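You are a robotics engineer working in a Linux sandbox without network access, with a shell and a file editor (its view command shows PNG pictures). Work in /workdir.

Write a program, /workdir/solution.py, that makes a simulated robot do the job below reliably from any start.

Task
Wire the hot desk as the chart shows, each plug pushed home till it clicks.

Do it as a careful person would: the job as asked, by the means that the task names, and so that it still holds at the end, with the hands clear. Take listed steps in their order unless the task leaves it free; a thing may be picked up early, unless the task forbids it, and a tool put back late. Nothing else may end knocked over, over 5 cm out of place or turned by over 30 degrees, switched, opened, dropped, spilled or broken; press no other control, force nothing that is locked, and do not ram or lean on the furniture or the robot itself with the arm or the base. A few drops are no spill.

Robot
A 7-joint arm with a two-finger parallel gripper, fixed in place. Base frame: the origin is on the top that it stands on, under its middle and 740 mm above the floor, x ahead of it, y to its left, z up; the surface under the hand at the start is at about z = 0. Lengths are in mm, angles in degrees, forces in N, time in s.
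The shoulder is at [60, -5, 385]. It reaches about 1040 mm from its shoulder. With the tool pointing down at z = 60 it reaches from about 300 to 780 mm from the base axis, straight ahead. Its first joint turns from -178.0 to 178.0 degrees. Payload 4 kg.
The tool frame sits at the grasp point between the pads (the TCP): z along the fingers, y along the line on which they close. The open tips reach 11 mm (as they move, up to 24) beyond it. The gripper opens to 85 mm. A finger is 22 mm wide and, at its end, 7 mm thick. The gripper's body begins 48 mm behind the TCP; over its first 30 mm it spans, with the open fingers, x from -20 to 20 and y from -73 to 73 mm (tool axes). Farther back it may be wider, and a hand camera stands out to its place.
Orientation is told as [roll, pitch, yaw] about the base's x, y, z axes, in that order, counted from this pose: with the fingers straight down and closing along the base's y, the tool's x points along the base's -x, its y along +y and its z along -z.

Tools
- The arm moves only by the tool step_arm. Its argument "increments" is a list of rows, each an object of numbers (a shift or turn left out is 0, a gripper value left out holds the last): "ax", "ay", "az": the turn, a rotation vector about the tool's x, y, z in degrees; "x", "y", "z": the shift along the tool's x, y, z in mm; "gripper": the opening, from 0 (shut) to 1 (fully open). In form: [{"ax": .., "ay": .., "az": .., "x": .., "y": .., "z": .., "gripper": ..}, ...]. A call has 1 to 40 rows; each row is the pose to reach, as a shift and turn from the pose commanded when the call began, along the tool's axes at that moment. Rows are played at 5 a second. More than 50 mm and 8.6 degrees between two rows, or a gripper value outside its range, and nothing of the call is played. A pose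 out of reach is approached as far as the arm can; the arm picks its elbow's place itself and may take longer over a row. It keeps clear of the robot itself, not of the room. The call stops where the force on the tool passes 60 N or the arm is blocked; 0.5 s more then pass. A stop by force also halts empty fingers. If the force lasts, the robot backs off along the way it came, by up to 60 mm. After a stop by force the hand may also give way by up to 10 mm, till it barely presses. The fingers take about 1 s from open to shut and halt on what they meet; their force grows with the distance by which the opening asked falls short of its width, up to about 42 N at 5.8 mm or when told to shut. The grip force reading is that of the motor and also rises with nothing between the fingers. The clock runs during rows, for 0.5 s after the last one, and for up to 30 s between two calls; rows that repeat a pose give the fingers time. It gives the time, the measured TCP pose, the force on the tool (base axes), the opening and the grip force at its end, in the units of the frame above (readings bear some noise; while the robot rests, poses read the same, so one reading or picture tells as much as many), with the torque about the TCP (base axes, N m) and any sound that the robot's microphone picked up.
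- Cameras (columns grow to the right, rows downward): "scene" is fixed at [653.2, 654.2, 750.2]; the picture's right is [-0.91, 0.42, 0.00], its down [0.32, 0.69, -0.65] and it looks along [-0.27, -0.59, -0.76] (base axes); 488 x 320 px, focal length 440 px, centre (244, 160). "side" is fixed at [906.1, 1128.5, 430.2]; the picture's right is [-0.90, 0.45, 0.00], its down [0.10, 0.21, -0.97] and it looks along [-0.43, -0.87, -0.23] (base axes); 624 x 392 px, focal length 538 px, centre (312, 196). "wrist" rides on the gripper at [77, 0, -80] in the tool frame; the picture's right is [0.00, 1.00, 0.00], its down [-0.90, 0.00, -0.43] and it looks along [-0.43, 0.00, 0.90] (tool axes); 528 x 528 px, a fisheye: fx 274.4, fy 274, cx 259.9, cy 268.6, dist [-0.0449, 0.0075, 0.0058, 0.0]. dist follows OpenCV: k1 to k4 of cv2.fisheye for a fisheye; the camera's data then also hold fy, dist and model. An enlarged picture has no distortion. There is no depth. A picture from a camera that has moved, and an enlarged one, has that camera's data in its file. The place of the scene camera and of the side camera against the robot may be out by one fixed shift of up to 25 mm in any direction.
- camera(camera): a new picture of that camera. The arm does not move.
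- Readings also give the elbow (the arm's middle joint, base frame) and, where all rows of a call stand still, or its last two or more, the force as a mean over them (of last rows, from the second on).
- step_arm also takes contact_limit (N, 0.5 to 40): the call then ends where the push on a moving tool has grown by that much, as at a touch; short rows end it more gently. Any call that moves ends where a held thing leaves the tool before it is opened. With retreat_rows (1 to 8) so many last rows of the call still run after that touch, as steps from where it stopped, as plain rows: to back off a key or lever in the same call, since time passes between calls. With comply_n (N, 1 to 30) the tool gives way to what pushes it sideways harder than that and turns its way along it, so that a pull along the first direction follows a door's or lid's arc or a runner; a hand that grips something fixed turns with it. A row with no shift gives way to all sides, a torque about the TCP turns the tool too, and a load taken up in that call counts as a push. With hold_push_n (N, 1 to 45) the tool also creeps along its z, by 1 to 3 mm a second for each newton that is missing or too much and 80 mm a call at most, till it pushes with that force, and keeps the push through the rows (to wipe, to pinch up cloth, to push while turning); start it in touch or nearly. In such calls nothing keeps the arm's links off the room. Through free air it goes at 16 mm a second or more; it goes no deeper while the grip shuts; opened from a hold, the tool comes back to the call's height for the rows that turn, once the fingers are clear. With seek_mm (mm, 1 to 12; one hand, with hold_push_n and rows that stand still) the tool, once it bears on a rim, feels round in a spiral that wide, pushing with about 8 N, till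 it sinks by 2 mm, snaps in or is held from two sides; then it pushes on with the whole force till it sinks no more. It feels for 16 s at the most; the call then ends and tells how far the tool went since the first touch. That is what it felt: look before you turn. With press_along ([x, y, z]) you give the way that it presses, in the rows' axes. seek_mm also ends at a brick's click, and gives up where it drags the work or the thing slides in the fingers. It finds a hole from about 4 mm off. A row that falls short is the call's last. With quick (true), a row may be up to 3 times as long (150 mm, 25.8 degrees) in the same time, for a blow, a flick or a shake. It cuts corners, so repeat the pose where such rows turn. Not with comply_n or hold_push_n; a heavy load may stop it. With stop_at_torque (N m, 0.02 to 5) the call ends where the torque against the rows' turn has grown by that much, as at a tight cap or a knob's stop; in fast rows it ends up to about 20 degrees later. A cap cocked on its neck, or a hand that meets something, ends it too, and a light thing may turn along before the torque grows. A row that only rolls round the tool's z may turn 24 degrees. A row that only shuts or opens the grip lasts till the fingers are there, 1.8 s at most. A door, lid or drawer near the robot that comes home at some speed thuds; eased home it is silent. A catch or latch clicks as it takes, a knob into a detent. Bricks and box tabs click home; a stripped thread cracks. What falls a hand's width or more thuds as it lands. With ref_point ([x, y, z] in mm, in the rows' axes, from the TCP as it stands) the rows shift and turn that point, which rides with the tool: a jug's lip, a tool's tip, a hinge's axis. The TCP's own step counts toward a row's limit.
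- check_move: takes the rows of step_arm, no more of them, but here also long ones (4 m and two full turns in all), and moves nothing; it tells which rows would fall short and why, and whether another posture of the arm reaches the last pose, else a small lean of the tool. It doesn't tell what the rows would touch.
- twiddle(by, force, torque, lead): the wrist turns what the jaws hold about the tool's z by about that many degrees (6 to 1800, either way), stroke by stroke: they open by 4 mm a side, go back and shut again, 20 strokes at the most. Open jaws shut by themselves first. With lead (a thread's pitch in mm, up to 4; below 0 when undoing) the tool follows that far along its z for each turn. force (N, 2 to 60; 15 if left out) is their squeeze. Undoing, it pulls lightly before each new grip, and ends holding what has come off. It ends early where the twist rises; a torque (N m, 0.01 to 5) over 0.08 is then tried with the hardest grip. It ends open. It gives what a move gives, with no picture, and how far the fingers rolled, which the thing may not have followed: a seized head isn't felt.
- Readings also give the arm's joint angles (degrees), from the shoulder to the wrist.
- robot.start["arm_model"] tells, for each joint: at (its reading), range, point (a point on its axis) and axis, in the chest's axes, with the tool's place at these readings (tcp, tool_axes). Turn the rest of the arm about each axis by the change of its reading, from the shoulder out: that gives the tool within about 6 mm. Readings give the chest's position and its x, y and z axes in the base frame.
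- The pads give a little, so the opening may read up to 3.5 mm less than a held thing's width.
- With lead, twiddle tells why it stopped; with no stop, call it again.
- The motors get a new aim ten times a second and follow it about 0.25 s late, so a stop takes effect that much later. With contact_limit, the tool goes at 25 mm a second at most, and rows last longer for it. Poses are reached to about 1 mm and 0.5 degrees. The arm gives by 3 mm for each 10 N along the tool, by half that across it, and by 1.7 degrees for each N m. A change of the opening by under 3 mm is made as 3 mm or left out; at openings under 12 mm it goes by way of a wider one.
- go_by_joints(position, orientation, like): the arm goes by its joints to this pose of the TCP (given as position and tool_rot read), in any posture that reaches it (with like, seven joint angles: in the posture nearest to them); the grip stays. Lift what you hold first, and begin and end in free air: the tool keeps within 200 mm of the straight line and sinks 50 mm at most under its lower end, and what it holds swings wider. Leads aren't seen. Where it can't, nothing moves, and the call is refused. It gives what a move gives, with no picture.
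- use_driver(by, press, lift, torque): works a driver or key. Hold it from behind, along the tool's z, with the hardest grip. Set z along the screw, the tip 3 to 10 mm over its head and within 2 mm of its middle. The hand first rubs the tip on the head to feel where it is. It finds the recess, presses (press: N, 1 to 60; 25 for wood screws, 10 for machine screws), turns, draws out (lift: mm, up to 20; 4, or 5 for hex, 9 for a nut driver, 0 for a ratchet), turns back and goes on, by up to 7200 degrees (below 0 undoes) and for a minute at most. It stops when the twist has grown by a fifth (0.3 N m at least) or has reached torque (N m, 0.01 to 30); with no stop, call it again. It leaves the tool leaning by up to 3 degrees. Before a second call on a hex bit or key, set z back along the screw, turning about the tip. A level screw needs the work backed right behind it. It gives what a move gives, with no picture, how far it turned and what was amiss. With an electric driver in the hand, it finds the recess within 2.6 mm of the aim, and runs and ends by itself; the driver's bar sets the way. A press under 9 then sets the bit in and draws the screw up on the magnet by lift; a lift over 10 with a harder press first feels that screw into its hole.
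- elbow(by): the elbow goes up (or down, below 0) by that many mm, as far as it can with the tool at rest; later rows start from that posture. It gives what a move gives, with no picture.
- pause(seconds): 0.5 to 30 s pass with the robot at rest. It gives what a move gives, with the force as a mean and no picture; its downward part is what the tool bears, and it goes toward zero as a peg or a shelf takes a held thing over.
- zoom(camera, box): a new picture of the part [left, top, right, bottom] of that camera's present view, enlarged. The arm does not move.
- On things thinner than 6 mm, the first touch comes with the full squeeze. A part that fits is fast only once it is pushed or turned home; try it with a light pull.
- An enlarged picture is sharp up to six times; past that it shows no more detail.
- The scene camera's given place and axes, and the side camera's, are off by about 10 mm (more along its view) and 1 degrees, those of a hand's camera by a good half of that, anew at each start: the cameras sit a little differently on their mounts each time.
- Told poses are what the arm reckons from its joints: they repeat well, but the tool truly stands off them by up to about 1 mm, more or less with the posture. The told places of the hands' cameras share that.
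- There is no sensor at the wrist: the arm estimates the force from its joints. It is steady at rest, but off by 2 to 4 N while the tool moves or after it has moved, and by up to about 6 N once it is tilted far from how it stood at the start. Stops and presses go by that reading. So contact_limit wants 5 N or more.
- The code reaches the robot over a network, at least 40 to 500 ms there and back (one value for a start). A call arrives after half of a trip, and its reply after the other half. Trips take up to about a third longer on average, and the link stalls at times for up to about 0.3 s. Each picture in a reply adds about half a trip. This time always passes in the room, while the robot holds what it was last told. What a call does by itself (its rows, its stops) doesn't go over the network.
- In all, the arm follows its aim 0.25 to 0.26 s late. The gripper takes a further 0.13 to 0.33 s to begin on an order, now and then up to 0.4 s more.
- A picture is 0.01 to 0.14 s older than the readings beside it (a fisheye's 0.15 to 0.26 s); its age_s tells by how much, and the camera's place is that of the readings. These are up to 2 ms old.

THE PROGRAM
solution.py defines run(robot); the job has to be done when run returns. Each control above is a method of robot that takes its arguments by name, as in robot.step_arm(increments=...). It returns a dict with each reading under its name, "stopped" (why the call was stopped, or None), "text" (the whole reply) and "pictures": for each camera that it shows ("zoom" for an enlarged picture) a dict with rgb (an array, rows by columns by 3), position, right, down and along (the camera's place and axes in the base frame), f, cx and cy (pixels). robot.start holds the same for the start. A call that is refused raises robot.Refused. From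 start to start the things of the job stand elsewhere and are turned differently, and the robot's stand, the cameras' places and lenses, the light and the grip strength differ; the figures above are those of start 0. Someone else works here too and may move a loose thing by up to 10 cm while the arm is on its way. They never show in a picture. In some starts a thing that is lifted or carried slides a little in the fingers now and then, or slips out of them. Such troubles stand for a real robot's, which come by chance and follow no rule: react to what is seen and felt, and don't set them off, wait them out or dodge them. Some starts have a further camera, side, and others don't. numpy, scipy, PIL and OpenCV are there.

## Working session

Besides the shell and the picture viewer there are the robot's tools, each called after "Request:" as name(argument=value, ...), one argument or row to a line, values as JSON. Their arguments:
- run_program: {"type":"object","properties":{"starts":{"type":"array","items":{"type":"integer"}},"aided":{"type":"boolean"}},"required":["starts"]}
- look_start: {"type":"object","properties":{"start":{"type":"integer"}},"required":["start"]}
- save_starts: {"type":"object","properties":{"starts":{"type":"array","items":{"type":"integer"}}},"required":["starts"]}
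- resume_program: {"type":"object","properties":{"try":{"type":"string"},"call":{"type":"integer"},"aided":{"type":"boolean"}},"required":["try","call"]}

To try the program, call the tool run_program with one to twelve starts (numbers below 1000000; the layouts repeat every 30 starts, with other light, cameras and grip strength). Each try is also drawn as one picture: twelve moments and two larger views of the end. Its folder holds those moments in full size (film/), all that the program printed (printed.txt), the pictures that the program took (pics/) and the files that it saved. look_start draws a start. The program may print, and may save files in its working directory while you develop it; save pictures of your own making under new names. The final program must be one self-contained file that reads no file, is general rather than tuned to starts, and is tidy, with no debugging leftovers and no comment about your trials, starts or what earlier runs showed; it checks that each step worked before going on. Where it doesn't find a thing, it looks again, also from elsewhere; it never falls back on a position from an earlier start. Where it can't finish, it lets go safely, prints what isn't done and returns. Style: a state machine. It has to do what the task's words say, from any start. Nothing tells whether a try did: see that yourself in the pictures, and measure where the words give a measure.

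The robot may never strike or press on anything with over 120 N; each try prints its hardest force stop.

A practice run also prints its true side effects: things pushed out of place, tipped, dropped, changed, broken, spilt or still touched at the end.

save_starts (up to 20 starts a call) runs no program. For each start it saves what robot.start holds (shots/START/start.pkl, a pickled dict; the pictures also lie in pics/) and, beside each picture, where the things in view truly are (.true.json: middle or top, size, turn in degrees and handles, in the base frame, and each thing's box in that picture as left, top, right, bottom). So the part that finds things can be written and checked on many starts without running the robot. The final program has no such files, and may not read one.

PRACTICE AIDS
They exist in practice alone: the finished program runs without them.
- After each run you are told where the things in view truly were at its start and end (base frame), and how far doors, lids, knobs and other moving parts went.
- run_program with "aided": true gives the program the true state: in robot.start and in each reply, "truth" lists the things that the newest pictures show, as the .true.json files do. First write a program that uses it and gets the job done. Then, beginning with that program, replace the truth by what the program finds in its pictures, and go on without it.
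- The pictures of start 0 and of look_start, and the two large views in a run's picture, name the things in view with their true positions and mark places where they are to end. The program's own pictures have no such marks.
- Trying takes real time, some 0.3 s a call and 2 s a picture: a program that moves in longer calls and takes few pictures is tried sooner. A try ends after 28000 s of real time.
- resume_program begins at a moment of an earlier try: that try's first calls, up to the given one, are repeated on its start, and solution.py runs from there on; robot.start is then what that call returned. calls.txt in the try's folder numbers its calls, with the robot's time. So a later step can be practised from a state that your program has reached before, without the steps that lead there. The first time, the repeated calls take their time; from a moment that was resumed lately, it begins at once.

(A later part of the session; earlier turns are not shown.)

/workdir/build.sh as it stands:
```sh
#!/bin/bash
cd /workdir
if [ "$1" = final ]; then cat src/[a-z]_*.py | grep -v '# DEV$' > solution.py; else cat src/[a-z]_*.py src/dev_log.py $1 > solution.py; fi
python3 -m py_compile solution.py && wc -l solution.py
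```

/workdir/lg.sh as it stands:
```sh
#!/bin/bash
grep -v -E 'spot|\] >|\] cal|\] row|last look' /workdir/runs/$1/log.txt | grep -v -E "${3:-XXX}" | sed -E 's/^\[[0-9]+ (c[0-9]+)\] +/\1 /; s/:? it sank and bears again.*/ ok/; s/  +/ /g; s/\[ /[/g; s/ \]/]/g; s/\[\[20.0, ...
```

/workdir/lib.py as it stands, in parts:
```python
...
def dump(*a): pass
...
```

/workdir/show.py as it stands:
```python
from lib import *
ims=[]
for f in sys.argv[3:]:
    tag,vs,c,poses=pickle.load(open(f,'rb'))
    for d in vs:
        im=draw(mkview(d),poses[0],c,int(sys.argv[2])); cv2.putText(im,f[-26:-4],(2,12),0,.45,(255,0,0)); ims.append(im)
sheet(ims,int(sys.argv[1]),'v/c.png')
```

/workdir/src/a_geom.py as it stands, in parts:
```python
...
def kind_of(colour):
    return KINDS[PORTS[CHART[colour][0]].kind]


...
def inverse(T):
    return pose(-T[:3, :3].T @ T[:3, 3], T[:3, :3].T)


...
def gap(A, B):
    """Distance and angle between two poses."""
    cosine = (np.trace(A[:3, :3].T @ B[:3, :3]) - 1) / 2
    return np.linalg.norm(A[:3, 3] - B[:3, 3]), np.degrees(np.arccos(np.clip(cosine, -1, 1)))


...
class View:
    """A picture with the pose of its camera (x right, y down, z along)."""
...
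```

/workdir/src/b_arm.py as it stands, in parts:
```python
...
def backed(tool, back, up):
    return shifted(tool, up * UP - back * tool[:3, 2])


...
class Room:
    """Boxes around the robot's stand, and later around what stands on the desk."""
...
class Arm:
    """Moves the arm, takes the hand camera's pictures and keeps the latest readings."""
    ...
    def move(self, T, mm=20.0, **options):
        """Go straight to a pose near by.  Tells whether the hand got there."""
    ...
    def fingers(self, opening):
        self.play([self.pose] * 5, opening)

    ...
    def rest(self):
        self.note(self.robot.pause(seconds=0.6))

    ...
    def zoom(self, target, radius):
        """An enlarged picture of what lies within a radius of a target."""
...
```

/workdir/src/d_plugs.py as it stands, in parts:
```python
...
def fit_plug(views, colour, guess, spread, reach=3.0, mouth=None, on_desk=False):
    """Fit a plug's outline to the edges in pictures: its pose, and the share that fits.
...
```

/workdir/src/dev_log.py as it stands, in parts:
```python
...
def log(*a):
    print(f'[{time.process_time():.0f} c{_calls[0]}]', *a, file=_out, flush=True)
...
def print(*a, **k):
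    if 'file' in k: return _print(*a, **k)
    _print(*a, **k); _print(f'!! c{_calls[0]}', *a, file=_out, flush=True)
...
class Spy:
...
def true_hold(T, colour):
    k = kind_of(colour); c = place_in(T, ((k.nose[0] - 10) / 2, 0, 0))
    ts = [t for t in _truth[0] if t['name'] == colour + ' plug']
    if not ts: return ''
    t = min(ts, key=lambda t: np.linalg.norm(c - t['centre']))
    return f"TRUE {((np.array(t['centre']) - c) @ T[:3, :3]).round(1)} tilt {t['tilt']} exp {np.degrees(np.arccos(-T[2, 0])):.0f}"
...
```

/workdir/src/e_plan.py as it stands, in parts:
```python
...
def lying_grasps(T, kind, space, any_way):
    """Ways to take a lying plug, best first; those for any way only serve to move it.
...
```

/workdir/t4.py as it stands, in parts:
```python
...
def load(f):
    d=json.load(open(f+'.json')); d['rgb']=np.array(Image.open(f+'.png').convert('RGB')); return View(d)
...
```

```bash
cd /workdir && ./lg.sh 021_start21 150 | head -230; ls runs/021_start21/d*.pkl | wc -l
```

```text
c49 drift [0.8 -0.2 0.5] looks 7 miss 0.0 0.1 row [285.0 384.8 -0.0] -0.0
c67 inspect yellow 0.9 [578.5 -98.8 6.5] 0 [-0.2 -0.0] 
c67 plan ('panel SPARE', False) [0.8 -0 -0.5]
c82 hold 14.7 0.7 0.6 0 TRUE [1 -0.8 0.5]
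c93 hold 14.7 0.8 0.5 0 TRUE [0.2 0.9 -0.9]
c95 light panel SPARE 7.3 [-0.1 -0.0]
c97 parked 7.8
c99 withdraw stopped None [0.4 -0.8 -0.8]
c108 inspect yellow panel SPARE 1.0 [399.7 0.2 58.0] -86 [-89.6 0.0] 
c108 plan ('phone LINE', True) [0.5 -0 -0.8]
c125 hold 12.9 0.7 -0.0 0 TRUE [0.1 0.6 0.3]
c130 hold 12.9 0.7 -0.2 0 TRUE [-0.4 0.3 -0.3]
c132 light phone LINE 4.3 [-0.1 -0.3]
c135 push phone LINE 22 0 13.5 ['snap'] [0.4 -0.6]
c138 withdraw stopped None [-0.4 0.6 1.3]
c139 heard thud go_by_joints
c153 astray yellow
c157 inspect yellow phone LINE 1.0 [501.8 0.2 42.4] -46 [-89.1 0.6] 
c157 plan HOIST [0.5 -0.0 -0.8]
c172 heard pop step_arm
c206 inspect yellow 0.9 [439.6 -241.9 8.8] -7 [-0.5 66.0] 
c206 plan ('panel DATA', False) [0.7 -0.2 -0.6]
c223 hold 12.9 0.6 0.0 0 TRUE [-0.1 0.3 0.]
c236 hold 12.9 0.7 0.2 0 TRUE [0.9 -2 -0.2]
c238 light panel DATA 3.1 [0.4 0.6]
c239 seek 7.2 [1.8 -0.6] ok
c241 parked 7.6
c243 withdraw stopped None [1.7 -0.8 2.9]
c250 inspect yellow panel DATA 1.0 [299.5 -0.0 57.6] 24 [-88.8 -1.0] 
c250 plan ('phone LINE', True) [0.5 0.0 -0.8]
c264 hold 13.3 0.7 -0.2 0 TRUE [-1 -0.5 0.4]
c271 hold 13.3 0.7 -0.2 0 TRUE [-0.4 0.1 0.5]
c273 light phone LINE 4.3 [0.2 0.4]
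c276 push phone LINE 22 0 13.7 ['snap'] [-0.5 0.1]
c279 withdraw stopped None [1 0.2 0.8]
c285 no plan direct_plan yellow [464 -208.] -83
c297 inspect yellow 0.9 [463.4 -207.8 7.6] -81 [0.2 88.3] 
c297 plan (None, False) [0.0 -0.0 -1.]
c313 hold 13.3 0.7 0.2 0 TRUE [0.4 0.7 -0.1]
c323 no plan direct_plan yellow [466 -246.] -90
c331 inspect yellow 0.9 [467.2 -246.5 6.6] -89 [-0.4 -0.1] 
c331 plan (None, False) [0 -0.0 -1.]
c347 hold 14.7 0.7 -0.7 0 TRUE [-0.7 0.2 -0.3]
c350 retreat
c359 no plan direct_plan yellow [470 -230.] -83
c367 inspect yellow 0.9 [470.8 -229.7 6.6] -84 [-0.3 -0.9] 
c367 plan (None, False) [0.0 -0.0 -1.]
c383 hold 14.7 0.7 1.7 0 TRUE [0.7 0.4 -1.9]
c386 retreat
c402 drag touch yellow 12.6 [-1 1.4 1.4]
c403 dragged 5.8 [-0.2 -0.6 0.5]
c419 drag touch yellow 12.7 [-1.2 0.1 0.7]
c420 dragged 13.4 [2.1 -1.7 8.9]
c429 no plan direct_plan yellow [416 -216.] -112
c437 inspect yellow 0.9 [416.4 -214.6 6.6] -116 [-0.1 -0.8] 
c437 plan (None, False) [-0.0 -0.0 -1.]
c453 hold 14.7 0.7 -0.0 0 TRUE [-0.1 -0.4 -0.5]
c479 inspect yellow phone LINE 0.9 [501.8 0.0 43.0] 40 [-89.3 -0.4] 
c479 plan HOIST [0.5 0 -0.8]
c495 heard pop step_arm
c525 inspect yellow 0.9 [403.7 -226.1 7.8] 13 [0.1 16.6] 
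c525 plan ('panel SPARE', False) [0.7 0.2 -0.5]
c538 hold 19.9 0.8 -1.0 36 TRUE [-0.8 -0.6 2.7]
!! c538 carry: no free way for the yellow plug
c561 inspect yellow 0.9 [391.4 -190.5 8.7] -21 [-1.6 28.9] 
c561 plan ('panel SPARE', False) [0.7 -0.2 -0.5]
c574 hold 19.9 0.9 -1.5 38 TRUE [-2 0.3 1.9]
!! c574 carry: no free way for the yellow plug
c599 inspect yellow 1.0 [434.8 -184.4 7.5] -51 [-0.2 12.7] 
c599 plan ('panel SPARE', False) [0.5 -0.5 -0.5]
c612 hold 19.6 0.6 -2.9 32 TRUE [-3.1 -0.1 4.2]
!! c612 carry: no free way for the yellow plug
c633 inspect yellow 0.9 [590.8 -360.6 6.6] -43 [-0.4 -0.2] 
c633 plan ('panel SPARE', False) [0.6 -0.5 -0.5]
c649 hold 14.7 0.6 0.3 0 TRUE [0.2 -0.1 0.4]
c658 hold 14.7 0.8 0.1 0 TRUE [0.2 0.8 0.]
c660 light panel SPARE 7.4 [-0.0 0.2]
c662 parked 8.5
c664 withdraw stopped None [-0.4 -0.9 -0.9]
c672 inspect yellow panel SPARE 1.0 [399.4 0.0 57.7] 100 [-89.4 -0.0] 
c672 plan ('phone LINE', True) [0.5 0.0 -0.8]
c688 hold 12.9 0.6 -0.3 0 TRUE [0.5 0.8 0.5]
c693 hold 12.9 0.6 0.5 0 TRUE [0.3 0.3 0.]
c695 light phone LINE 4.2 [-0.2 -0.5]
c698 push phone LINE 22 0 13.3 ['snap'] [0.2 -0.3]
c701 withdraw stopped None [1.2 -0.1 2.3]
c718 inspect yellow 0.9 [354.1 -95.8 8.7] 104 [12.5 -0.1] [[20.0, 6.0], [20.0, 20.0]]
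c718 plan ('panel PHONE', True) [-0.2 0.9 -0.3]
c731 hold 14.7 0.6 -0.1 0 TRUE [-0.6 -0.5 -0.1]
c747 hold 14.7 0.6 0.3 0 TRUE [-0.1 0.7 0.2]
c749 light panel PHONE 7.8 [0.0 -0.2]
c754 withdraw stopped None [-0.2 0.9 0.]
c761 no plan direct_plan black [478 -68.] 7
c772 inspect black 0.9 [81.3 -118.3 6.6] -169 [-3.2 0.1] 
c772 plan ('dock POWER', True) [-0.7 -0.1 -0.6]
c783 hold 11.9 0.7 -0.4 0 TRUE [-0.8 -0.1 -0.4]
c792 hold 11.9 0.7 0.2 0 TRUE [-0 1.1 0.3]
c794 light dock POWER 4.7 [-0.5 -0.5]
c799 withdraw stopped None [1.3 0.3 -2.1]
c806 no plan direct_plan black [360 -62.] -8
c817 inspect black 0.9 [361.2 -61.4 6.4] -9 [-2.2 -0.5] 
c817 plan (None, False) [-0.1 0.0 -0.9]
c830 hold 11.9 0.6 -0.2 0 TRUE [-0.4 0.2 -0.1]
c852 inspect black 0.9 [327.2 -112.0 6.2] -32 [-0.6 0.9] 
c852 plan ('panel POWER', True) [0.6 -0.4 -0.5]
c868 hold 11.9 0.8 -0.1 0 TRUE [-0.1 -0 -0.4]
c877 hold 11.9 0.8 -0.0 0 TRUE [-0.4 0 -0.4]
c879 light panel POWER 4.9 [-0.2 0.0]
c884 withdraw stopped None [-0.2 0.5 -2.2]
c904 inspect white 0.9 [-43.9 -60.2 5.3] 164 [-0.2 -2.5] 
c904 plan ('light USB', True) [-0.7 0.2 -0.6]
c918 hold 16.1 0.6 0.5 0 TRUE [0.8 -0.3 -2.4]
c927 hold 16.1 0.7 0.1 -55 TRUE [1.7 0.8 -2.8]
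!! c927 carry: no free way for the white plug
c975 inspect white 0.9 [37.4 -104.8 14.1] -11 [-25.8 -34.4] 
c975 plan ('dock USB', True) [0.4 -0.1 -0.8]
c997 hold 18.9 0.9 -0.1 -26 TRUE [0 0.1 0.5]
c1008 hold 16.1 0.6 0.3 27 TRUE [-0.7 1 -0.6]
c1015 hold 16.1 0.7 0.7 0 TRUE [0.3 0.1 -0.8]
c1017 light dock USB 2.3 [-0.4 -0.9]
c1018 seek 4.5 [-1.2 0.7] 
c1020 push dock USB 22 0 5.8 [] [-0.9 -1.9]
c1021 push dock USB 25 0 7.7 [] [-0.9 -2.0]
c1022 push dock USB 25 3 8.3 [] [-0.7 -2.5]
c1023 push dock USB 25 -3 8.3 [] [-0.8 -0.7]
c1024 push dock USB 25 6 9.7 ['snap'] [-0.9 -3.1]
c1027 withdraw stopped None [0.3 -0.3 -1.7]
c1046 inspect white 0.9 [274.3 -156.2 5.2] -35 [-0.1 -1.7] [[20.0, 14.5], [20.0, 20.0]]
c1046 plan ('light USB', True) [0.6 -0.4 -0.5]
c1058 hold 16.1 0.8 0.7 0 TRUE [0.5 0.3 -0.4]
c1066 hold 16.1 0.6 -1.4 0 TRUE [0.4 0.7 -0.1]
c1068 light light USB 0.8 [-0.5 -0.1]
c1069 seek 3.7 [-1.5 4.5] 
c1071 push light USB 22 0 9.2 ['snap'] [-0.8 1.3]
c1074 withdraw stopped None [0.8 0.1 -2.2]
c1095 inspect blue 0.9 [478.6 -138.8 6.7] 9 [-0.2 1.9] 
c1095 plan ('panel DATA', True) [0.8 0.1 -0.5]
c1111 hold 14.7 0.7 0.1 1 TRUE [0.6 -0.1 -0.1]
c1122 hold 15.0 0.7 0.2 1 TRUE [0.2 0.3 -0.9]
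c1124 light panel DATA 7.3 [-0.3 0.3]
c1127 push panel DATA 22 0 13.2 ['snap'] [0.1 0.1]
c1130 withdraw stopped None [1.2 -0.2 -1.1]
c1146 inspect blue 0.9 [88.2 -188.3 6.6] -114 [-0.5 -0.4] 
c1146 plan ('dock DATA', True) [-0.3 -0.7 -0.5]
c1160 hold 15.0 0.7 -0.2 0 TRUE [0.3 -0.5 0.]
c1170 hold 15.0 0.8 0.2 0 TRUE [-0.1 0.9 -0.4]
c1172 light dock DATA 8.1 [-0.2 -0.3]
c1177 withdraw stopped None [-1.2 1.2 -2.]
c1181 seen light USB 0 0.9 0.1
c1182 seen dock POWER None 0.9 0.0
c1183 seen dock DATA None 0.9 -0.1
c1184 seen dock USB None 0.9 1.2
c1187 seen panel POWER 0 1.0 -0.6
c1188 seen panel DATA None 1.0 -0.8
c1189 seen panel PHONE None 0.8 -0.0
c1192 seen phone LINE 0 1.0 -0.0
!! c1193 All plugs are home.
93
```

```bash
cd /workdir && grep -n -E "inspect [a-z]+|last look|  hold |  seen" runs/021_start21/log.txt | grep -v '>' | awk '{print NR, $0}' | sed -n '28,45p;64,76p' | cut -c1-150; python3 show.py 5 300 runs/021_start21/d03[4-9]*.pkl runs/021_start21/d04[0-2]*.pkl
```

```text
28 199:[62 c437]   inspect yellow  0.99 [ 416.46 -214.6     6.64] -116 [-0.15 -0.87] [[20.0, 20.0], [20.0, 20.0]]
29 202:[62 c448]   last look 0.9 [ 0.33  0.14 -0.  ] [-0.05 -0.02  0.17]
30 203:[63 c453]   hold 14.7 0.73 -0.0 0 TRUE [-0.1 -0.4 -0.5] tilt 90 exp 90
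31 217:[66 c479]   inspect yellow phone LINE 0.97 [501.86   0.03  43.01] 40 [-89.37  -0.48] [[20.0, 20.0], [20.0, 20.0]]
32 220:[66 c492]   last look 0.97 [ 0.16 -0.28  0.41] [-0.14  0.43  0.19]
33 238:[70 c525]   inspect yellow  0.95 [ 403.77 -226.1     7.83] 13 [ 0.13 16.66] [[20.0, 20.0], [20.0, 20.0]]
34 241:[71 c533]   last look 0.91 [ 0.08  0.47 -0.  ] [ 0.14  0.01 -0.16]
35 242:[72 c538]   hold 19.9 0.89 -1.0 36 TRUE [-0.8 -0.6  2.7] tilt 93 exp 90
36 261:[82 c561]   inspect yellow  0.98 [ 391.49 -190.52    8.77] -21 [-1.69 28.94] [[20.0, 20.0], [20.0, 20.0]]
37 264:[82 c569]   last look 0.92 [ 0.47 -0.3   0.01] [ 0.22 -0.   -0.18]
38 265:[83 c574]   hold 19.9 0.91 -1.5 38 TRUE [-2.   0.3  1.9] tilt 89 exp 88
39 284:[88 c599]   inspect yellow  1.0 [ 434.86 -184.42    7.59] -51 [-0.26 12.7 ] [[20.0, 20.0], [20.0, 20.0]]
40 287:[88 c607]   last look 0.94 [ 0.    0.23 -0.01] [-0.33  0.01  0.03]
41 288:[91 c612]   hold 19.6 0.64 -2.9 32 TRUE [-3.1 -0.1  4.2] tilt 96 exp 90
42 307:[96 c633]   inspect yellow  0.96 [ 590.84 -360.65    6.64] -43 [-0.4  -0.28] [[20.0, 20.0], [20.0, 20.0]]
43 310:[97 c644]   last look 0.94 [ 0.14  0.24 -0.01] [ 0.11  0.01 -0.1 ]
44 311:[97 c649]   hold 14.7 0.63 0.3 0 TRUE [ 0.2 -0.1  0.4] tilt 90 exp 90
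45 314:[98 c658]   hold 14.7 0.8 0.1 0 TRUE [0.2 0.8 0. ] tilt 1 exp 0
64 411:[123 c877]   hold 11.9 0.81 -0.0 0 TRUE [-0.4  0.  -0.4] tilt 1 exp 0
65 423:[126 c904]   inspect white  0.99 [-43.95 -60.2    5.33] 164 [-0.29 -2.52] [[20.0, 20.0], [20.0, 20.0]]
66 426:[127 c913]   last look 0.91 [-0.07  0.01 -0.  ] [-0.01  0.    0.  ]
67 427:[128 c918]   hold 16.1 0.67 0.5 0 TRUE [ 0.8 -0.3 -2.4] tilt 103 exp 90
68 430:[130 c927]   hold 16.1 0.76 0.1 -55 TRUE [ 1.7  0.8 -2.8] tilt 14 exp 0
69 445:[145 c975]   inspect white  0.94 [  37.48 -104.83   14.16] -11 [-25.84 -34.45] [[20.0, 20.0], [20.0, 20.0]]
70 448:[145 c992]   last look 0.92 [0.66 1.14 0.  ] [0.06 0.   0.2 ]
71 449:[146 c997]   hold 18.9 0.9 -0.1 -26 TRUE [0.  0.1 0.5] tilt 64 exp 64
72 452:[149 c1008]   hold 16.1 0.67 0.3 27 TRUE [-0.7  1.  -0.6] tilt 1 exp 0
73 455:[150 c1015]   hold 16.1 0.75 0.7 0 TRUE [ 0.3  0.1 -0.8] tilt 4 exp 0
74 472:[153 c1046]   inspect white  0.96 [ 274.38 -156.21    5.23] -35 [-0.13 -1.73] [[20.0, 14.5], [20.0, 20.0]]
75 475:[153 c1053]   last look 1.0 [0.11 0.86 0.01] [-0.11  0.02 -0.13]
76 476:[154 c1058]   hold 16.1 0.81 0.7 0 TRUE [ 0.5  0.3 -0.4] tilt 91 exp 90
```

View /workdir/v/c.png

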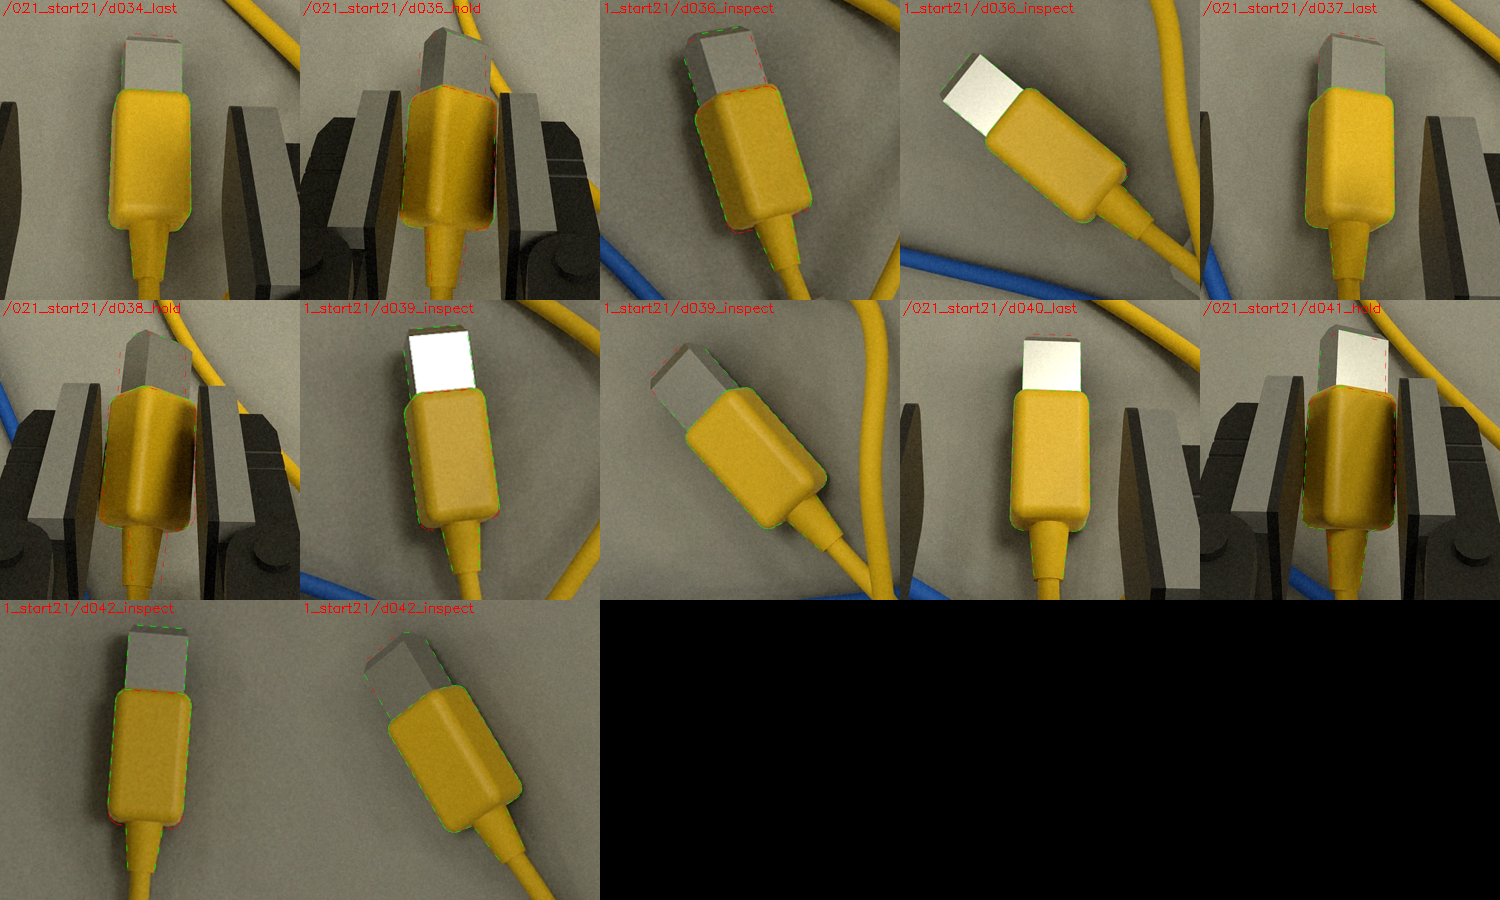

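```bash
cd /workdir && ls runs/021_start21 | grep -v pkl; sed -n '606,613p' runs/021_start21/calls.txt | cut -c1-400; python3 - <<'E'
from lib import *
for n in (34,35,37,38,40,41):
    f=glob.glob(f'runs/021_start21/d{n:03d}*')[0]
    tag,vs,c,poses=pickle.load(open(f,'rb'))
    H=vs[0]['hand']; T=poses[0]
    print(n,tag,'plug z',T[2,3].round(1),'plug axes z',T[2,:3],'tool y',H[:3,1],'in tool',(inverse(H)@T)[:3,3], (inverse(H)@T)[1,:3])
E
```

```text
calls.txt
film
film.png
log.txt
pics
printed.txt
solution.py
606 1291.0 s step_arm
607 1292.3 s pause
608 1292.6 s zoom
609 1297.8 s step_arm
610 1301.3 s go_by_joints
611 1302.6 s go_by_joints
612 1304.2 s go_by_joints
613 1307.3 s step_arm
34 last plug z 7.9 plug axes z [0.   0.29 0.96] tool y [ 0.23 -0.96 -0.17] in tool [-27.44   4.75  58.57] [ 0.   -0.99  0.12]
35 hold plug z 44.5 plug axes z [0.   0.72 0.69] tool y [ 0.23 -0.96 -0.17] in tool [-7.44 -0.   24.53] [ 0.   -0.81  0.59]
37 last plug z 8.6 plug axes z [-0.03  0.49  0.87] tool y [-0.36 -0.92 -0.18] in tool [-25.89   5.34  59.46] [ 0.   -0.95  0.33]
38 hold plug z 45.1 plug axes z [-0.03  0.74  0.67] tool y [-0.36 -0.92 -0.17] in tool [-7.77  0.   22.84] [ 0.   -0.79  0.62]
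40 last plug z 7.6 plug axes z [-0.    0.21  0.98] tool y [-0.77 -0.62 -0.17] in tool [-27.82   4.59  59.4 ] [-0.   -1.    0.04]
41 hold plug z 43.9 plug axes z [-0.    0.67  0.75] tool y [-0.77 -0.62 -0.17] in tool [-9.11  0.   22.63] [ 0.   -0.85  0.53]
```

```bash
cd /workdir && grep -n -A12 "zoom" runs/021_start21/calls.txt | sed -n '1,3p'; ls -t runs/021_start21/s*.pkl | head -30 | tr '\n' ' '; cat > /tmp/x1.py <<'E'

def run(robot):
    name, row, picks, heeded, tries, home, standing, a, wide = pickle.load(open(sorted(__import__('glob').glob('/workdir/runs/021_start21/s5*.pkl'))[-1], 'rb'))
    arm = Arm.__new__(Arm); arm.__dict__.update(a); w = View.__new__(View); w.__dict__.update(wide); arm.wide = w; arm.robot = Spy(robot); arm.room = Room()
    arm.rest()
    tag, vs, c, poses = pickle.load(open('/workdir/runs/021_start21/d040_last.pkl', 'rb'))
    T = poses[0]; kind = kind_of(c)
    g = min(lying_grasps(T, kind, ((20, 20), (20, 20)), False), key=lambda g: gap(g.tool, arm.pose)[1])
    log('gap', gap(g.tool, arm.pose), arm.opening, g.opening)
    def look(tag):
        arm.rest(); v = arm.zoom(T[:3, 3], 36)
        F, share = fit_plug([v], c, T, (2, 3, 2, 20, 3, 3))
        log(tag, 'opening', arm.opening, 'force', arm.force, round(share, 2), F[:3, 3] - T[:3, 3], np.degrees(np.arcsin(F[2, 1])).round(), true_hold(T, c))
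        dump('x', [v], c, F)
    arm.move(g.tool, contact_limit=10); look('down')
    for o in (24, 20.5, 17, 13, 0):
        arm.fingers(o); look(o)
    arm.fingers(29); look('open')
    arm.fingers(0); look('shut')
    arm.move(backed(arm.pose, 0, 6)); look('up')
    arm.move(backed(arm.pose, 0, -6)); arm.fingers(29); look('open')
    arm.move(backed(arm.pose, 20, 25))
E
./build.sh /tmp/x1.py
```

```text
5:5 10.5 s zoom
6:6 11.0 s zoom
7-7 16.1 s go_by_joints
runs/021_start21/s1177.pkl runs/021_start21/s1130.pkl runs/021_start21/s1074.pkl runs/021_start21/s1027.pkl runs/021_start21/s945.pkl runs/021_start21/s884.pkl runs/021_start21/s835.pkl runs/021_start21/s799.pkl runs/021_start21/s754.pkl runs/021_start21/s701.pkl runs/021_start21/s620.pkl runs/021_start21/s582.pkl runs/021_start21/s544.pkl runs/021_start21/s510.pkl runs/021_start21/s458.pkl runs/021_start21/s422.pkl runs/021_start21/s405.pkl runs/021_start21/s389.pkl runs/021_start21/s354.pkl runs/021_start21/s318.pkl runs/021_start21/s279.pkl runs/021_start21/s187.pkl runs/021_start21/s138.pkl runs/021_start21/s49.pkl 2119 solution.py
```

Request:
resume_program(
  try="021_start21",
  call=608,
  aided=true,
)

```text
start 21: the program ran to its end; ended at 1347 s after 33 calls; force stops 0; side effects: none; picture: runs/022_start21/film.png
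truly, at the start (base frame, mm): blue lead middle [567.0, 210.0, 3.0]; blue plug middle [366.0, 188.0, 7.0], turned 96.0 degrees; blue plug middle [768.0, 232.0, 7.0], turned -84.0 degrees; white lead middle [434.0, 268.0, 3.0]; white plug middle [242.0, 324.0, 5.0], turned 74.0 degrees; white plug middle [626.0, 212.0, 6.0], turned -107.0 degrees; yellow lead middle [663.0, 290.0, 3.0]; yellow plug middle [461.0, 304.0, 8.0], turned 85.0 degrees; yellow plug middle [866.0, 286.0, 7.0], turned -90.0 degrees; black lead middle [566.0, 295.0, 3.0]; black plug middle [368.0, 267.0, 7.0], turned 102.0 degrees; black plug middle [765.0, 318.0, 6.0], turned -83.0 degrees
truly, at the end (base frame, mm): blue lead middle [567.0, 210.0, 3.0]; blue plug middle [366.0, 188.0, 7.0], turned 96.0 degrees; blue plug middle [768.0, 232.0, 7.0], turned -84.0 degrees; white lead middle [434.0, 268.0, 3.0]; white plug middle [242.0, 324.0, 5.0], turned 74.0 degrees; white plug middle [626.0, 212.0, 5.0], turned -107.0 degrees; yellow lead middle [639.0, 234.0, 7.0]; yellow plug middle [813.0, 141.0, 7.0], turned -120.0 degrees; yellow plug middle [570.0, 315.0, 9.0], turned 72.0 degrees; black lead middle [565.0, 295.0, 3.0]; black plug middle [367.0, 266.0, 7.0], turned 101.0 degrees; black plug middle [765.0, 318.0, 6.0], turned -83.0 degrees; wiring chart middle [460.0, 568.0, 140.0], turned 0.0 degrees
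```

```bash
cd /workdir; cat runs/022_start21/log.txt | cut -c1-200; cat runs/022_start21/printed.txt | head; python3 show.py 5 300 runs/022_start21/d0*.pkl
```

```text
[1 c1] gap (np.float64(36.923024402766366), np.float64(0.09294007407165619)) 0.0 29.525012308453363
[1 c4] down opening 0.0 force [-0.47  0.5   2.83] 0.06 [0.49 0.25 0.14] 21.0 TRUE [103.1  34.1  -7.6] tilt 90 exp 90
[1 c7] 24 opening 24.1 force [0.12 0.05 3.63] 0.12 [ 0.06  0.25 -0.68] 3.0 TRUE [103.1  34.1  -7.6] tilt 90 exp 90
[1 c10] 20.5 opening 20.6 force [0.11 0.05 3.63] 0.13 [-1.04  0.19  0.73] -6.0 TRUE [103.1  34.1  -7.6] tilt 90 exp 90
[2 c13] 17 opening 16.8 force [0.14 0.05 3.63] 0.38 [-2.21  0.57  0.21] 14.0 TRUE [103.1  34.1  -7.6] tilt 90 exp 90
[2 c16] 13 opening 12.9 force [0.15 0.04 3.62] 0.4 [0.06 1.97 1.12] 5.0 TRUE [103.1  34.1  -7.6] tilt 90 exp 90
[2 c19] 0 opening 0.0 force [ 0.11 -0.01  3.65] 0.06 [0.06 0.37 0.22] 4.0 TRUE [103.1  34.1  -7.6] tilt 90 exp 90
[2 c22] open opening 28.7 force [0.13 0.   3.68] 0.08 [0.65 0.69 0.33] 7.0 TRUE [103.1  34.1  -7.6] tilt 90 exp 90
[2 c25] shut opening 0.0 force [ 0.13 -0.01  3.67] 0.09 [ 0.97 -0.91  0.45] 32.0 TRUE [103.1  34.1  -7.6] tilt 90 exp 90
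[2 c28] up opening 0.0 force [-0.57  1.16  4.4 ] 0.08 [-0.24  0.29  0.1 ] 7.0 TRUE [103.1  34.1  -7.6] tilt 90 exp 90
[2 c32] open opening 28.7 force [-0.24  1.41  3.58] 0.08 [ 0.65  0.99 -0.08] 17.0 TRUE [103.1  34.1  -7.6] tilt 90 exp 90
```

View /workdir/v/c.png

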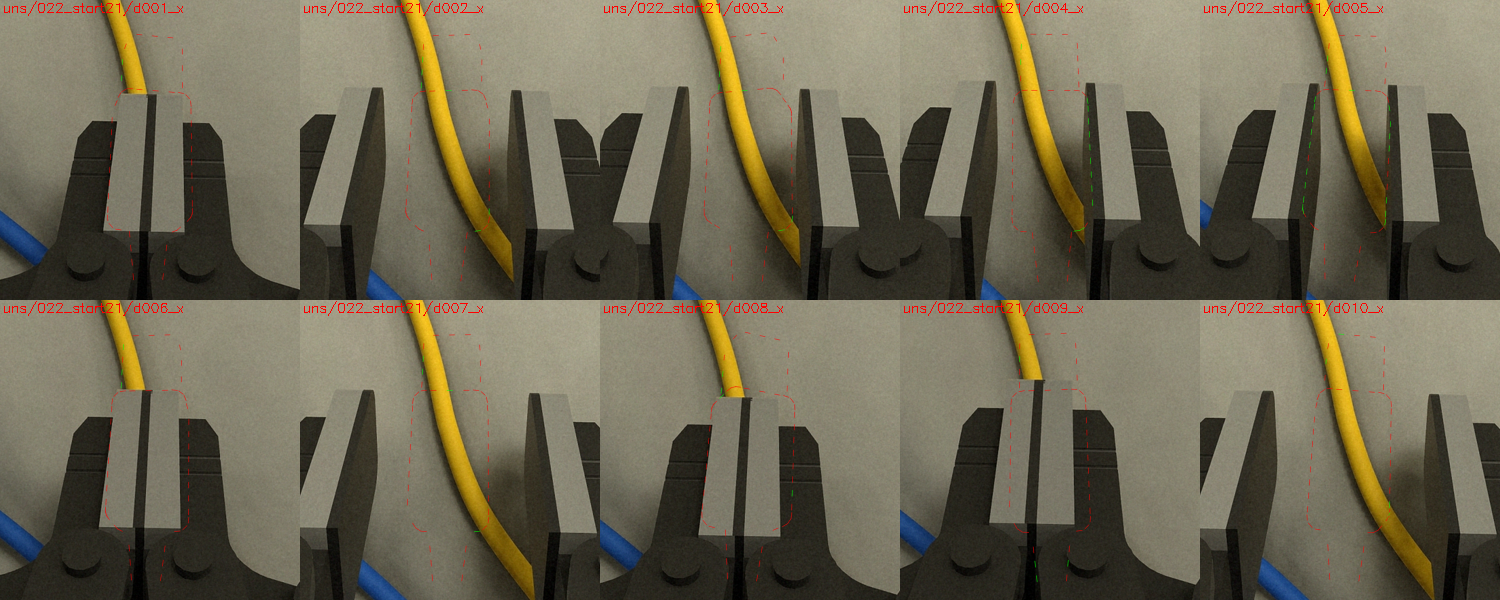

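```bash
cd /workdir && ./lg.sh 021_start8 150 'withdraw stopped|seen' | grep -n -i -E "white|usb|!!|black" | cut -c1-150 | head -120; cat t15.py
```

```text
7:!! c89 carry: the arm was held up on its way (the held thing left the tool; the commanded pose is now the measured one)
10:!! c114 take: no free way for the arm
27:c286 inspect black 0.9 [92.4 -77.6 5.5] -178 [-0.3 0.0] 
32:c324 no plan direct_plan black [374 -46.] 0
33:c324 no plan detour_plan black [374 -46.] 0
34:c333 drag touch black 11.7 [-1 0 0.7]
36:c343 no plan direct_plan black [380 -78.] -8
37:c356 inspect black 0.9 [380.3 -77.7 5.6] -10 [-0.6 -0.2] 
40:c394 inspect black 0.9 [328 -112.2 5.6] -32 [-0.5 -0.0] 
45:c445 inspect white 0.9 [0.4 -157.2 4.5] -178 [-0.2 0.0] 
46:c445 plan ('light USB', True) [-0.8 -0.0 -0.5]
49:!! c472 insert: the white plug has shifted far in the fingers
50:c498 inspect white 0.9 [275.7 -95.3 6.0] -42 [-7.4 -1.9] 
51:c498 plan ('dock USB', True) [0.4 -0.4 -0.7]
55:c536 light dock USB 0.7 [-0.1 -0.1]
58:c543 light dock USB 1.8 [-0.9 3.5]
60:c546 push dock USB 22 0 2.9 [] [2.3 1.5]
61:c547 push dock USB 25 0 3.2 [] [1.7 1.1]
62:c548 push dock USB 25 3 3.7 [] [0.5 0.4]
63:c549 push dock USB 25 -3 3.7 [] [2.3 1.8]
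64:c550 push dock USB 25 6 6.3 [] [-0.0 -0.]
65:c551 push dock USB 25 -6 6.2 [] [2.9 2.2]
66:c552 push dock USB 25 9 14.1 [] [1.5 0.4]
67:c553 push dock USB 25 -9 10.8 [] [4.2 2.2]
68:c554 push dock USB 31 0 12.0 [] [2.8 1.2]
69:c555 push dock USB 31 3 13.2 [] [2.2 1.0]
70:c556 push dock USB 31 -3 11.9 [] [3 1.3]
71:!! c556 push_home: the white plug does not click into dock USB
72:c598 inspect white 0.9 [153.1 -140 8.0] -50 [-1.5 47.7] 
73:c598 plan ('dock USB', True) [0.3 -0.6 -0.6]
76:c629 light dock USB 3.5 [-0.8 -0.4]
77:c632 push dock USB 22 0 9.3 ['snap'] [-0.6 -0.5]
78:c653 inspect white 0.9 [245.8 -149.3 7.9] -118 [-0.1 -52.6] 
81:c692 inspect white 0.9 [236.1 -187.4 7.3] -121 [-0.1 -36.4] 
82:c692 plan ('light USB', True) [-0.5 -0.6 -0.5]
86:!! c712 carry: the arm was held up on its way (the held thing left the tool; the commanded pose is now the measured one)
87:c730 inspect white 0.9 [162.6 -121.4 7.9] -164 [-0.2 -53.2] 
90:c767 inspect white 0.9 [115.9 -105.4 8.0] -165 [-0.1 -57.3] 
93:c807 inspect white 1.0 [78.8 -103.3 7.8] 172 [-0.1 -48.6] 
96:c845 inspect white 0.8 [40.9 -97.8 6.7] 167 [0.5 -25.7] 
97:c845 plan ('light USB', True) [-0.7 0.2 -0.5]
100:c872 light light USB 2.2 [-0.5 0.6]
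102:c875 push light USB 22 0 8.3 [] [-1.0 5.1]
103:c876 push light USB 25 0 11.6 [] [-0.9 4.4]
104:c877 push light USB 25 3 12.8 [] [-0.8 3.8]
105:c878 push light USB 25 -3 11.5 [] [-1.1 4.6]
106:c879 push light USB 25 6 13.4 [] [-0.8 3.2]
107:c880 push light USB 25 -6 10.5 [] [-1.4 4.6]
108:c881 push light USB 25 9 14.5 [] [-1.3 2.3]
109:c882 push light USB 25 -9 9.5 [] [-2.1 4.8]
110:c883 push light USB 31 0 11.8 [] [-2.3 2.9]
111:c884 push light USB 31 3 12.7 [] [-2.0 2.3]
112:c885 push light USB 31 -3 11.1 [] [-2.4 3.0]
113:!! c885 push_home: the white plug does not click into light USB
114:c909 inspect white dock USB 1.0 [164.9 -0.2 44.3] 129 [-89.0 -0.6] 
117:c979 inspect white 0.9 [498.0 -150.0 10.5] 8 [-23.3 6.0] 
118:c979 plan ('dock USB', True) [0.5 0.1 -0.8]
121:c1007 light dock USB 2.8 [-0.1 -0.5]
122:c1010 push dock USB 22 0 9.3 ['snap'] [-0.4 -0.2]
123:c1020 no plan direct_plan white [136 -56.] 150
124:c1030 inspect white 0.9 [135.6 -55.9 4.6] 148 [-0.0 -1.6] 
125:c1030 plan ('light USB', True) [-0.7 0.4 -0.5]
128:c1064 light light USB 2.1 [-0.4 -0.2]
130:c1067 push light USB 22 0 10.7 ['snap'] [-0.7 -0.7]
142:!! c1152 carry: the arm was held up on its way (the held thing left the tool; the commanded pose is now the measured one)
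149:!! c1221 All plugs are home.
from lib import *
# coverage of direct plans for a second plug round its anchor
st,x,y,b={'A':(0,707,233.4,225),'B':(21,285,385,0),'C':(12,636.3,162.7,225)}[sys.argv[1]]
for colour,anchor in (('yellow','phone LINE'),('yellow','panel PHONE'),('blue','panel DATA'),('blue','dock DATA'),('black','panel POWER'),('black','dock POWER'),('white','dock USB'),('white','light USB')):
  j=mock(st,x,y,b); d=j.desk
  if colour!='yellow':
    for s in CHART['yellow']: d.fill(s,'yellow',d.seat(s,0))
  d.fill(anchor,colour,d.seat(anchor,0)); a=PORTS[anchor].along
  out=[]
  for az in range(-15,-180,-15):
    s=''
    for r,roll in ((200,0),(260,0),(260,90)):
        c=np.array([a,0,0])+r*level(az)
        p=Plug(colour,j.row@pose((c[0],c[1],6.5),turn([0,0,az])@turn([roll,0,0])))
        s+='D' if d.direct_plan(p) else '.'
    out.append(f'{-az}:{s}')
  print(sys.argv[1],f'{anchor:12}',' '.join(out),flush=True)
```

```bash
cd /workdir && for r in runs/0{17,18,19,20,21}*; do grep -E "\]   (light|seek|push|parked) |click|does not find" $r/log.txt | sed -E 's/^\[[0-9]+ (c[0-9]+)\] +/\1 /; s/  +/ /g; s/\[ /[/g; s/([0-9]\.[0-9])[0-9]+/\1/g' | awk -v r=$(basename $r) '/^c[0-9]+ light /{if(s)print s; s=""; usb=($0~/USB/); if(usb) s=r" "$0; next} usb{ if($2=="push") s=s" |"$5"/"$6":"$7($8~/snap/?"S":""); else if($2=="seek") s=s" |seek "$3" "$4" "$5; else s=s" |"$3} END{if(s)print s}'; done | cut -c1-220
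```

```text
020_start1 c83 light light USB 2.9 [-0.0 0.3] |5.1/[]:[0.0 |9.4/['snap']:[0.1
020_start1 c137 light dock USB 3.1 [0.0 -0.6] |5.4/[]:[-0.0 |10.0/['snap']:[0.1
020_start12 c533 light light USB 3.0 [-0.6 -0.0] |6.0/[]:[-0.5 |9.9/['snap']:[-0.7
020_start12 c646 light dock USB 4.0 [-0.2 0.1] |7.9/[]:[-0.3 |8.1/['snap']:[-0.4
020_start5 c289 light light USB 2.0 [-0.2 -0.3] |5.8/[]:[-0.5 |10.0/['snap']:[-0.5
020_start5 c340 light dock USB 2.5 [0.3 0.3] |5.5/[]:[0.4 |5.8/[]:[0.8 |6.0/[]:[0.8 |6.3/[]:[1.0 |10.5/['snap']:[1.0
020_start5 c944 light light USB 1.3 [-0.1 0.4 ] |3.5/[]:[0.4 |3.8/[]:[0.6 |3.9/[]:[0.5 |4.3/[]:[0.9 |7.0/[]:[-0.2 |13.0/['snap']:[0.2
020_start6 c359 light light USB 2.4 [-0.5 0.4] |4.8/[]:[-0.1 |9.6/['snap']:[-0.5
020_start6 c403 light dock USB 3.4 [-0.7 0.5] |5.8/[]:[-0.5 |10.1/['snap']:[-0.6
021_start1 c375 light light USB 1.8 [-0.0 0.2] |seek 4.5 [-0.9 1.3] |22/0:5.6 |25/0:10.0S
021_start1 c431 light dock USB 3.6 [-0.0 -0.2] |22/0:10.1S
021_start12 c620 light dock USB 3.8 [-0.3 -0.1] |22/0:9.3S
021_start12 c670 light light USB 2.6 [-0.3 -0.4]
021_start21 c1017 light dock USB 2.3 [-0.4 -0.9] |seek 4.5 [-1.2 0.7] |22/0:5.8 |25/0:7.7 |25/3:8.3 |25/-3:8.3 |25/6:9.7S
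021_start21 c1068 light light USB 0.8 [-0.5 -0.1] |seek 3.7 [-1.5 4.5] |22/0:9.2S
021_start8 c536 light dock USB 0.7 [-0.1 -0.1] |seek 2.0 [3.5 -10.7]
021_start8 c543 light dock USB 1.8 [-0.9 3.5] |seek 2.8 [2.2 1.2] |22/0:2.9 |25/0:3.2 |25/3:3.7 |25/-3:3.7 |25/6:6.3 |25/-6:6.2 |25/9:14.1 |25/-9:10.8 |31/0:12.0 |31/3:13.2 |31/-3:11.9 |push_home:
021_start8 c629 light dock USB 3.5 [-0.8 -0.4] |22/0:9.3S
021_start8 c872 light light USB 2.2 [-0.5 0.6] |seek 5.5 [-0.9 3.3] |22/0:8.3 |25/0:11.6 |25/3:12.8 |25/-3:11.5 |25/6:13.4 |25/-6:10.5 |25/9:14.5 |25/-9:9.5 |31/0:11.8 |31/3:12.7 |31/-3:11.1 |push_home:
021_start8 c1007 light dock USB 2.8 [-0.1 -0.5] |22/0:9.3S
021_start8 c1064 light light USB 2.1 [-0.4 -0.2] |seek 5.7 [-1.0 -0.7] |22/0:10.7S
```

```bash
cd /workdir && for r in runs/0{19,20,21}*; do grep -E "\]   (light|seek|push|parked) |click|does not find" $r/log.txt | sed -E 's/^\[[0-9]+ (c[0-9]+)\] +/\1 /; s/  +/ /g; s/\[ /[/g; s/([0-9]\.[0-9])[0-9]+/\1/g' | awk -v r=$(basename $r) '/^c[0-9]+ light /{if(s)print s; s=""; usb=($0!~/USB/); if(usb) s=$4" "$5" "$6" "$7; next} usb{ if($2=="push") s=s" |"$5"/"$6":"$7($8~/snap/?"S":""); else if($2=="seek") s=s" |seek "$3" "$4" "$5; else s=s" |"$2" "$3} END{if(s)print s}'; done | sort -k1,1 -k2,2n | awk '{printf "%s;  ", $0} END{print ""}' | cut -c1-4500
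```

```text
DATA 3.1 [0.4 0.6] |seek 7.2 [1.8 -0.6] |parked 7.6;  DATA 4.4 [-0.1 -0.0];  DATA 4.5 [0.4 0.4] |8.8/[]:[0.5 |13.1/['snap']:[0.6;  DATA 5.1 [0.1 -0.3] |22/0:14.0S;  DATA 5.4 [0.3 1.5] |6.9/[]:[0.1 |7.0/[]:[0.1 |7.0/[]:[0.1 |6.5/[]:[0.8 |7.0/[]:[-1.0 |6.0/[]:[0.8;  DATA 6.5 [-0.2 0.1] |9.0/[]:[-0.6 |13.4/['snap']:[-0.5;  DATA 6.6 [0.2 -0.1] |8.9/[]:[0.0 |13.3/['snap']:[0.2;  DATA 6.8 [-0.4 0.6];  DATA 6.9 [-0.3 0.5] |9.6/[]:[-0.4 |14.0/['snap']:[-0.5;  DATA 7.0 [-0.5 -0.1] |parked 8.3;  DATA 7.1 [0.1 -0.2] |9.0/[]:[-0.1 |13.3/['snap']:[0.3;  DATA 7.3 [-0.3 0.3] |22/0:13.2S;  DATA 7.4 [-0.5 0.1];  DATA 7.5 [-0.4 0.3] |9.1/[]:[-0.4 |13.3/['snap']:[-0.2;  DATA 7.5 [0.1 -0.3] |22/0:13.5S;  DATA 7.6 [-0.3 -0.2] |22/0:13.5S;  DATA 7.7 [0.1 -0.0] |22/0:11.8 |25/0:12.9S;  DATA 7.8 [-0.2 -1.2] |22/0:14.0S;  DATA 7.8 [-0.3 -0.6];  DATA 8.0 [-0.5 -0.2] |parked 8.2;  DATA 8.1 [-0.2 -0.3;  DATA 8.1 [-0.5 -0.6] |parked 8.1;  DATA 8.2 [-0.1 0.0];  DATA 8.2 [-0.4 -0.4];  DATA 8.5 [-0.5 -0.3];  LINE 1.0 [0.4 -0.5] |8.7/[]:[-0.9 |13.6/['snap']:[-0.5;  LINE 4.2 [-0.2 -0.5] |22/0:13.3S;  LINE 4.3 [-0.1 -0.3] |22/0:13.5S;  LINE 4.3 [0.2 0.4 |22/0:13.7S;  LINE 5.6 [-0.1 0.1] |22/0:7.0 |25/0:8.6 |25/3:10.6 |25/-3:15.5S;  LINE 6.4 [-0.0 0.0] |13.6/['snap']:[-0.3;  LINE 7.2 [0.8 -0.0];  LINE 8.0 [-0.2 -0.3];  LINE 8.0 [0.3 0.3] |9.1/[]:[0.2 |14.6/['snap']:[0.7;  PHONE -8.9 [0.3 -1.0];  PHONE 3.9 [0.3 -0.0] |8.4/[]:[0.5 |13.3/['snap']:[0.7;  PHONE 5.1 [-0.0 -0.4;  PHONE 7.2 [-0.3 -0.2] |13.3/['snap']:[-0.2;  PHONE 7.3 [-0.7 0.0] |22/0:13.2S;  PHONE 7.4 [-0.1 -0.3] |22/0:13.4S;  PHONE 7.4 [0.0 -0.1] |9.6/[]:[0.1 |13.4/['snap']:[0.2;  PHONE 7.6 [-0.5 -0.4 |parked 8.1;  PHONE 7.8 [-0.2 -0.0];  PHONE 7.8 [0.0 -0.2];  POWER 2.9 [0.5 0.3] |5.3/[]:[0.4 |9.7/['snap']:[0.6;  POWER 3.4 [-0.2 -0.1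] |22/0:9.2S;  POWER 3.4 [-0.2 0.1] |6.0/[]:[-0.1 |10.3/['snap']:[-0.2;  POWER 3.5 [-0.1 0.6] |6.1/[]:[-0.2 |10.2/['snap']:[-0.5;  POWER 3.6 [-0. -0.2] |6.4/[]:[-0.3 |10.5/['snap']:[-0.0;  POWER 4.4 [0.2 -0.5 |7.5/[]:[0.2 |8.3/['snap']:[0.2;  POWER 4.6 [-0.4 -0.1];  POWER 4.7 [-0.5 -0.5];  POWER 4.7 [0.3 -0.7] |7.5/[]:[0.7 |11.1/['snap']:[0.5;  POWER 4.8 [-0.2 -0.3] |10.3/['snap']:[-0.3;  POWER 4.8 [-0.5 0.1] |6.6/[]:[-0.5 |10.7/['snap']:[-0.4;  POWER 4.9 [-0.2 0.0];  POWER 4.9 [-0.5 -0.2];  POWER 5.1 [-0.0 -1.4];  POWER 5.1 [-0.2 0.2];  POWER 5.2 [-0.2 -0.6] |9.9/['snap']:[-0.3;  POWER 5.4 [-0.2 -0.4 |22/0:11.1S;  SPARE 3.7 [0.4 0.5];  SPARE 5.0 [0.0 -0.1];  SPARE 7.3 [-0.1 -0.0] |parked 7.8;  SPARE 7.4 [-0.0 0.2] |parked 8.5;  SPARE 8.1 [-0.0 -0.6] |parked 8.2;  
```

```bash
cd /workdir && cat > t17.py <<'E'
from lib import *
import re
rows=[]
for r in sorted(glob.glob('runs/02[01]*')):
    n=0
    for line in open(r+'/log.txt'):
        if re.search(r'\]   (inspect|last look|hold|seen) ',line):
            n+=1
            m=re.search(r'(c\d+)\]   hold (\S+) (\S+) (\S+) (\S+) TRUE \[(.*)\] tilt (\S+) exp (\S+)',line)
            if m and glob.glob(f'{r}/d{n:03d}_hold.pkl'):
                t=np.array(m[6].split(),float)
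                rows.append((f'{r}/d{n:03d}_hold.pkl',m[1],float(m[2]),float(m[3]),float(m[4]),float(m[5]),t,float(m[7]),float(m[8])))
pickle.dump(rows,open('holds.pkl','wb'))
print(len(rows))
for x in rows:
    if abs(x[6]).max()>1.6 or abs(x[7]-x[8])>3 or abs(x[4])>1.2 or abs(x[5])>3: print(x[0][5:-9],pickle.load(open(x[0],'rb'))[2],*x[1:])
E
python3 t17.py
```

```text
119
021_start1/d012 yellow c220 12.8 0.76 -1.5 0.0 [0.4 2.  0. ] 7.0 2.0
021_start1/d013 yellow c226 12.8 0.78 0.1 0.0 [1.9 2.5 0.2] 6.0 0.0
021_start1/d024 white c373 16.0 0.73 -1.4 0.0 [-0.1  0.2 -0.8] 1.0 0.0
021_start1/d039 black c571 16.6 0.78 0.0 -43.0 [1.2 0.3 3.5] 64.0 78.0
021_start1/d046 black c659 12.2 0.74 -1.3 0.0 [-0.3 -0.1 -0. ] 67.0 66.0
021_start12/d029 blue c369 12.7 0.6 1.1 1.0 [ 0.5  1.6 -0.4] 4.0 0.0
021_start21/d014 yellow c236 12.9 0.74 0.2 0.0 [ 0.9 -2.  -0.2] 3.0 0.0
021_start21/d027 yellow c383 14.7 0.78 1.7 0.0 [ 0.7  0.4 -1.9] 93.0 90.0
021_start21/d035 yellow c538 19.9 0.89 -1.0 36.0 [-0.8 -0.6  2.7] 93.0 90.0
021_start21/d038 yellow c574 19.9 0.91 -1.5 38.0 [-2.   0.3  1.9] 89.0 88.0
021_start21/d041 yellow c612 19.6 0.64 -2.9 32.0 [-3.1 -0.1  4.2] 96.0 90.0
021_start21/d067 white c918 16.1 0.67 0.5 0.0 [ 0.8 -0.3 -2.4] 103.0 90.0
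021_start21/d068 white c927 16.1 0.76 0.1 -55.0 [ 1.7  0.8 -2.8] 14.0 0.0
021_start21/d071 white c997 18.9 0.9 -0.1 -26.0 [0.  0.1 0.5] 64.0 64.0
021_start21/d072 white c1008 16.1 0.67 0.3 27.0 [-0.7  1.  -0.6] 1.0 0.0
021_start21/d073 white c1015 16.1 0.75 0.7 0.0 [ 0.3  0.1 -0.8] 4.0 0.0
021_start21/d077 white c1066 16.1 0.69 -1.4 0.0 [ 0.4  0.7 -0.1] 2.0 0.0
021_start8/d003 yellow c88 14.7 0.76 0.3 0.0 [ 0.5 -0.7 -1.6] 95.0 90.0
021_start8/d020 black c309 12.0 0.75 0.3 0.0 [-0.3 -0.7  0.5] 4.0 0.0
021_start8/d031 white c472 16.0 0.65 -7.9 0.0 [1.  0.4 0.9] 1.0 0.0
021_start8/d035 white c527 16.0 0.81 -0.1 55.0 [ 0.1 -0.  -0. ] 1.0 0.0
021_start8/d037 white c541 16.0 0.77 -1.0 -2.0 [-1.8 -0.3  0.2] 2.0 0.0
021_start8/d047 white c710 18.9 0.86 -0.7 -25.0 [-0.2 -0.6  1.1] 90.0 90.0
021_start8/d085 blue c1193 14.7 0.84 1.6 0.0 [ 0.9 -0.2  0.7] 5.0 0.0
```

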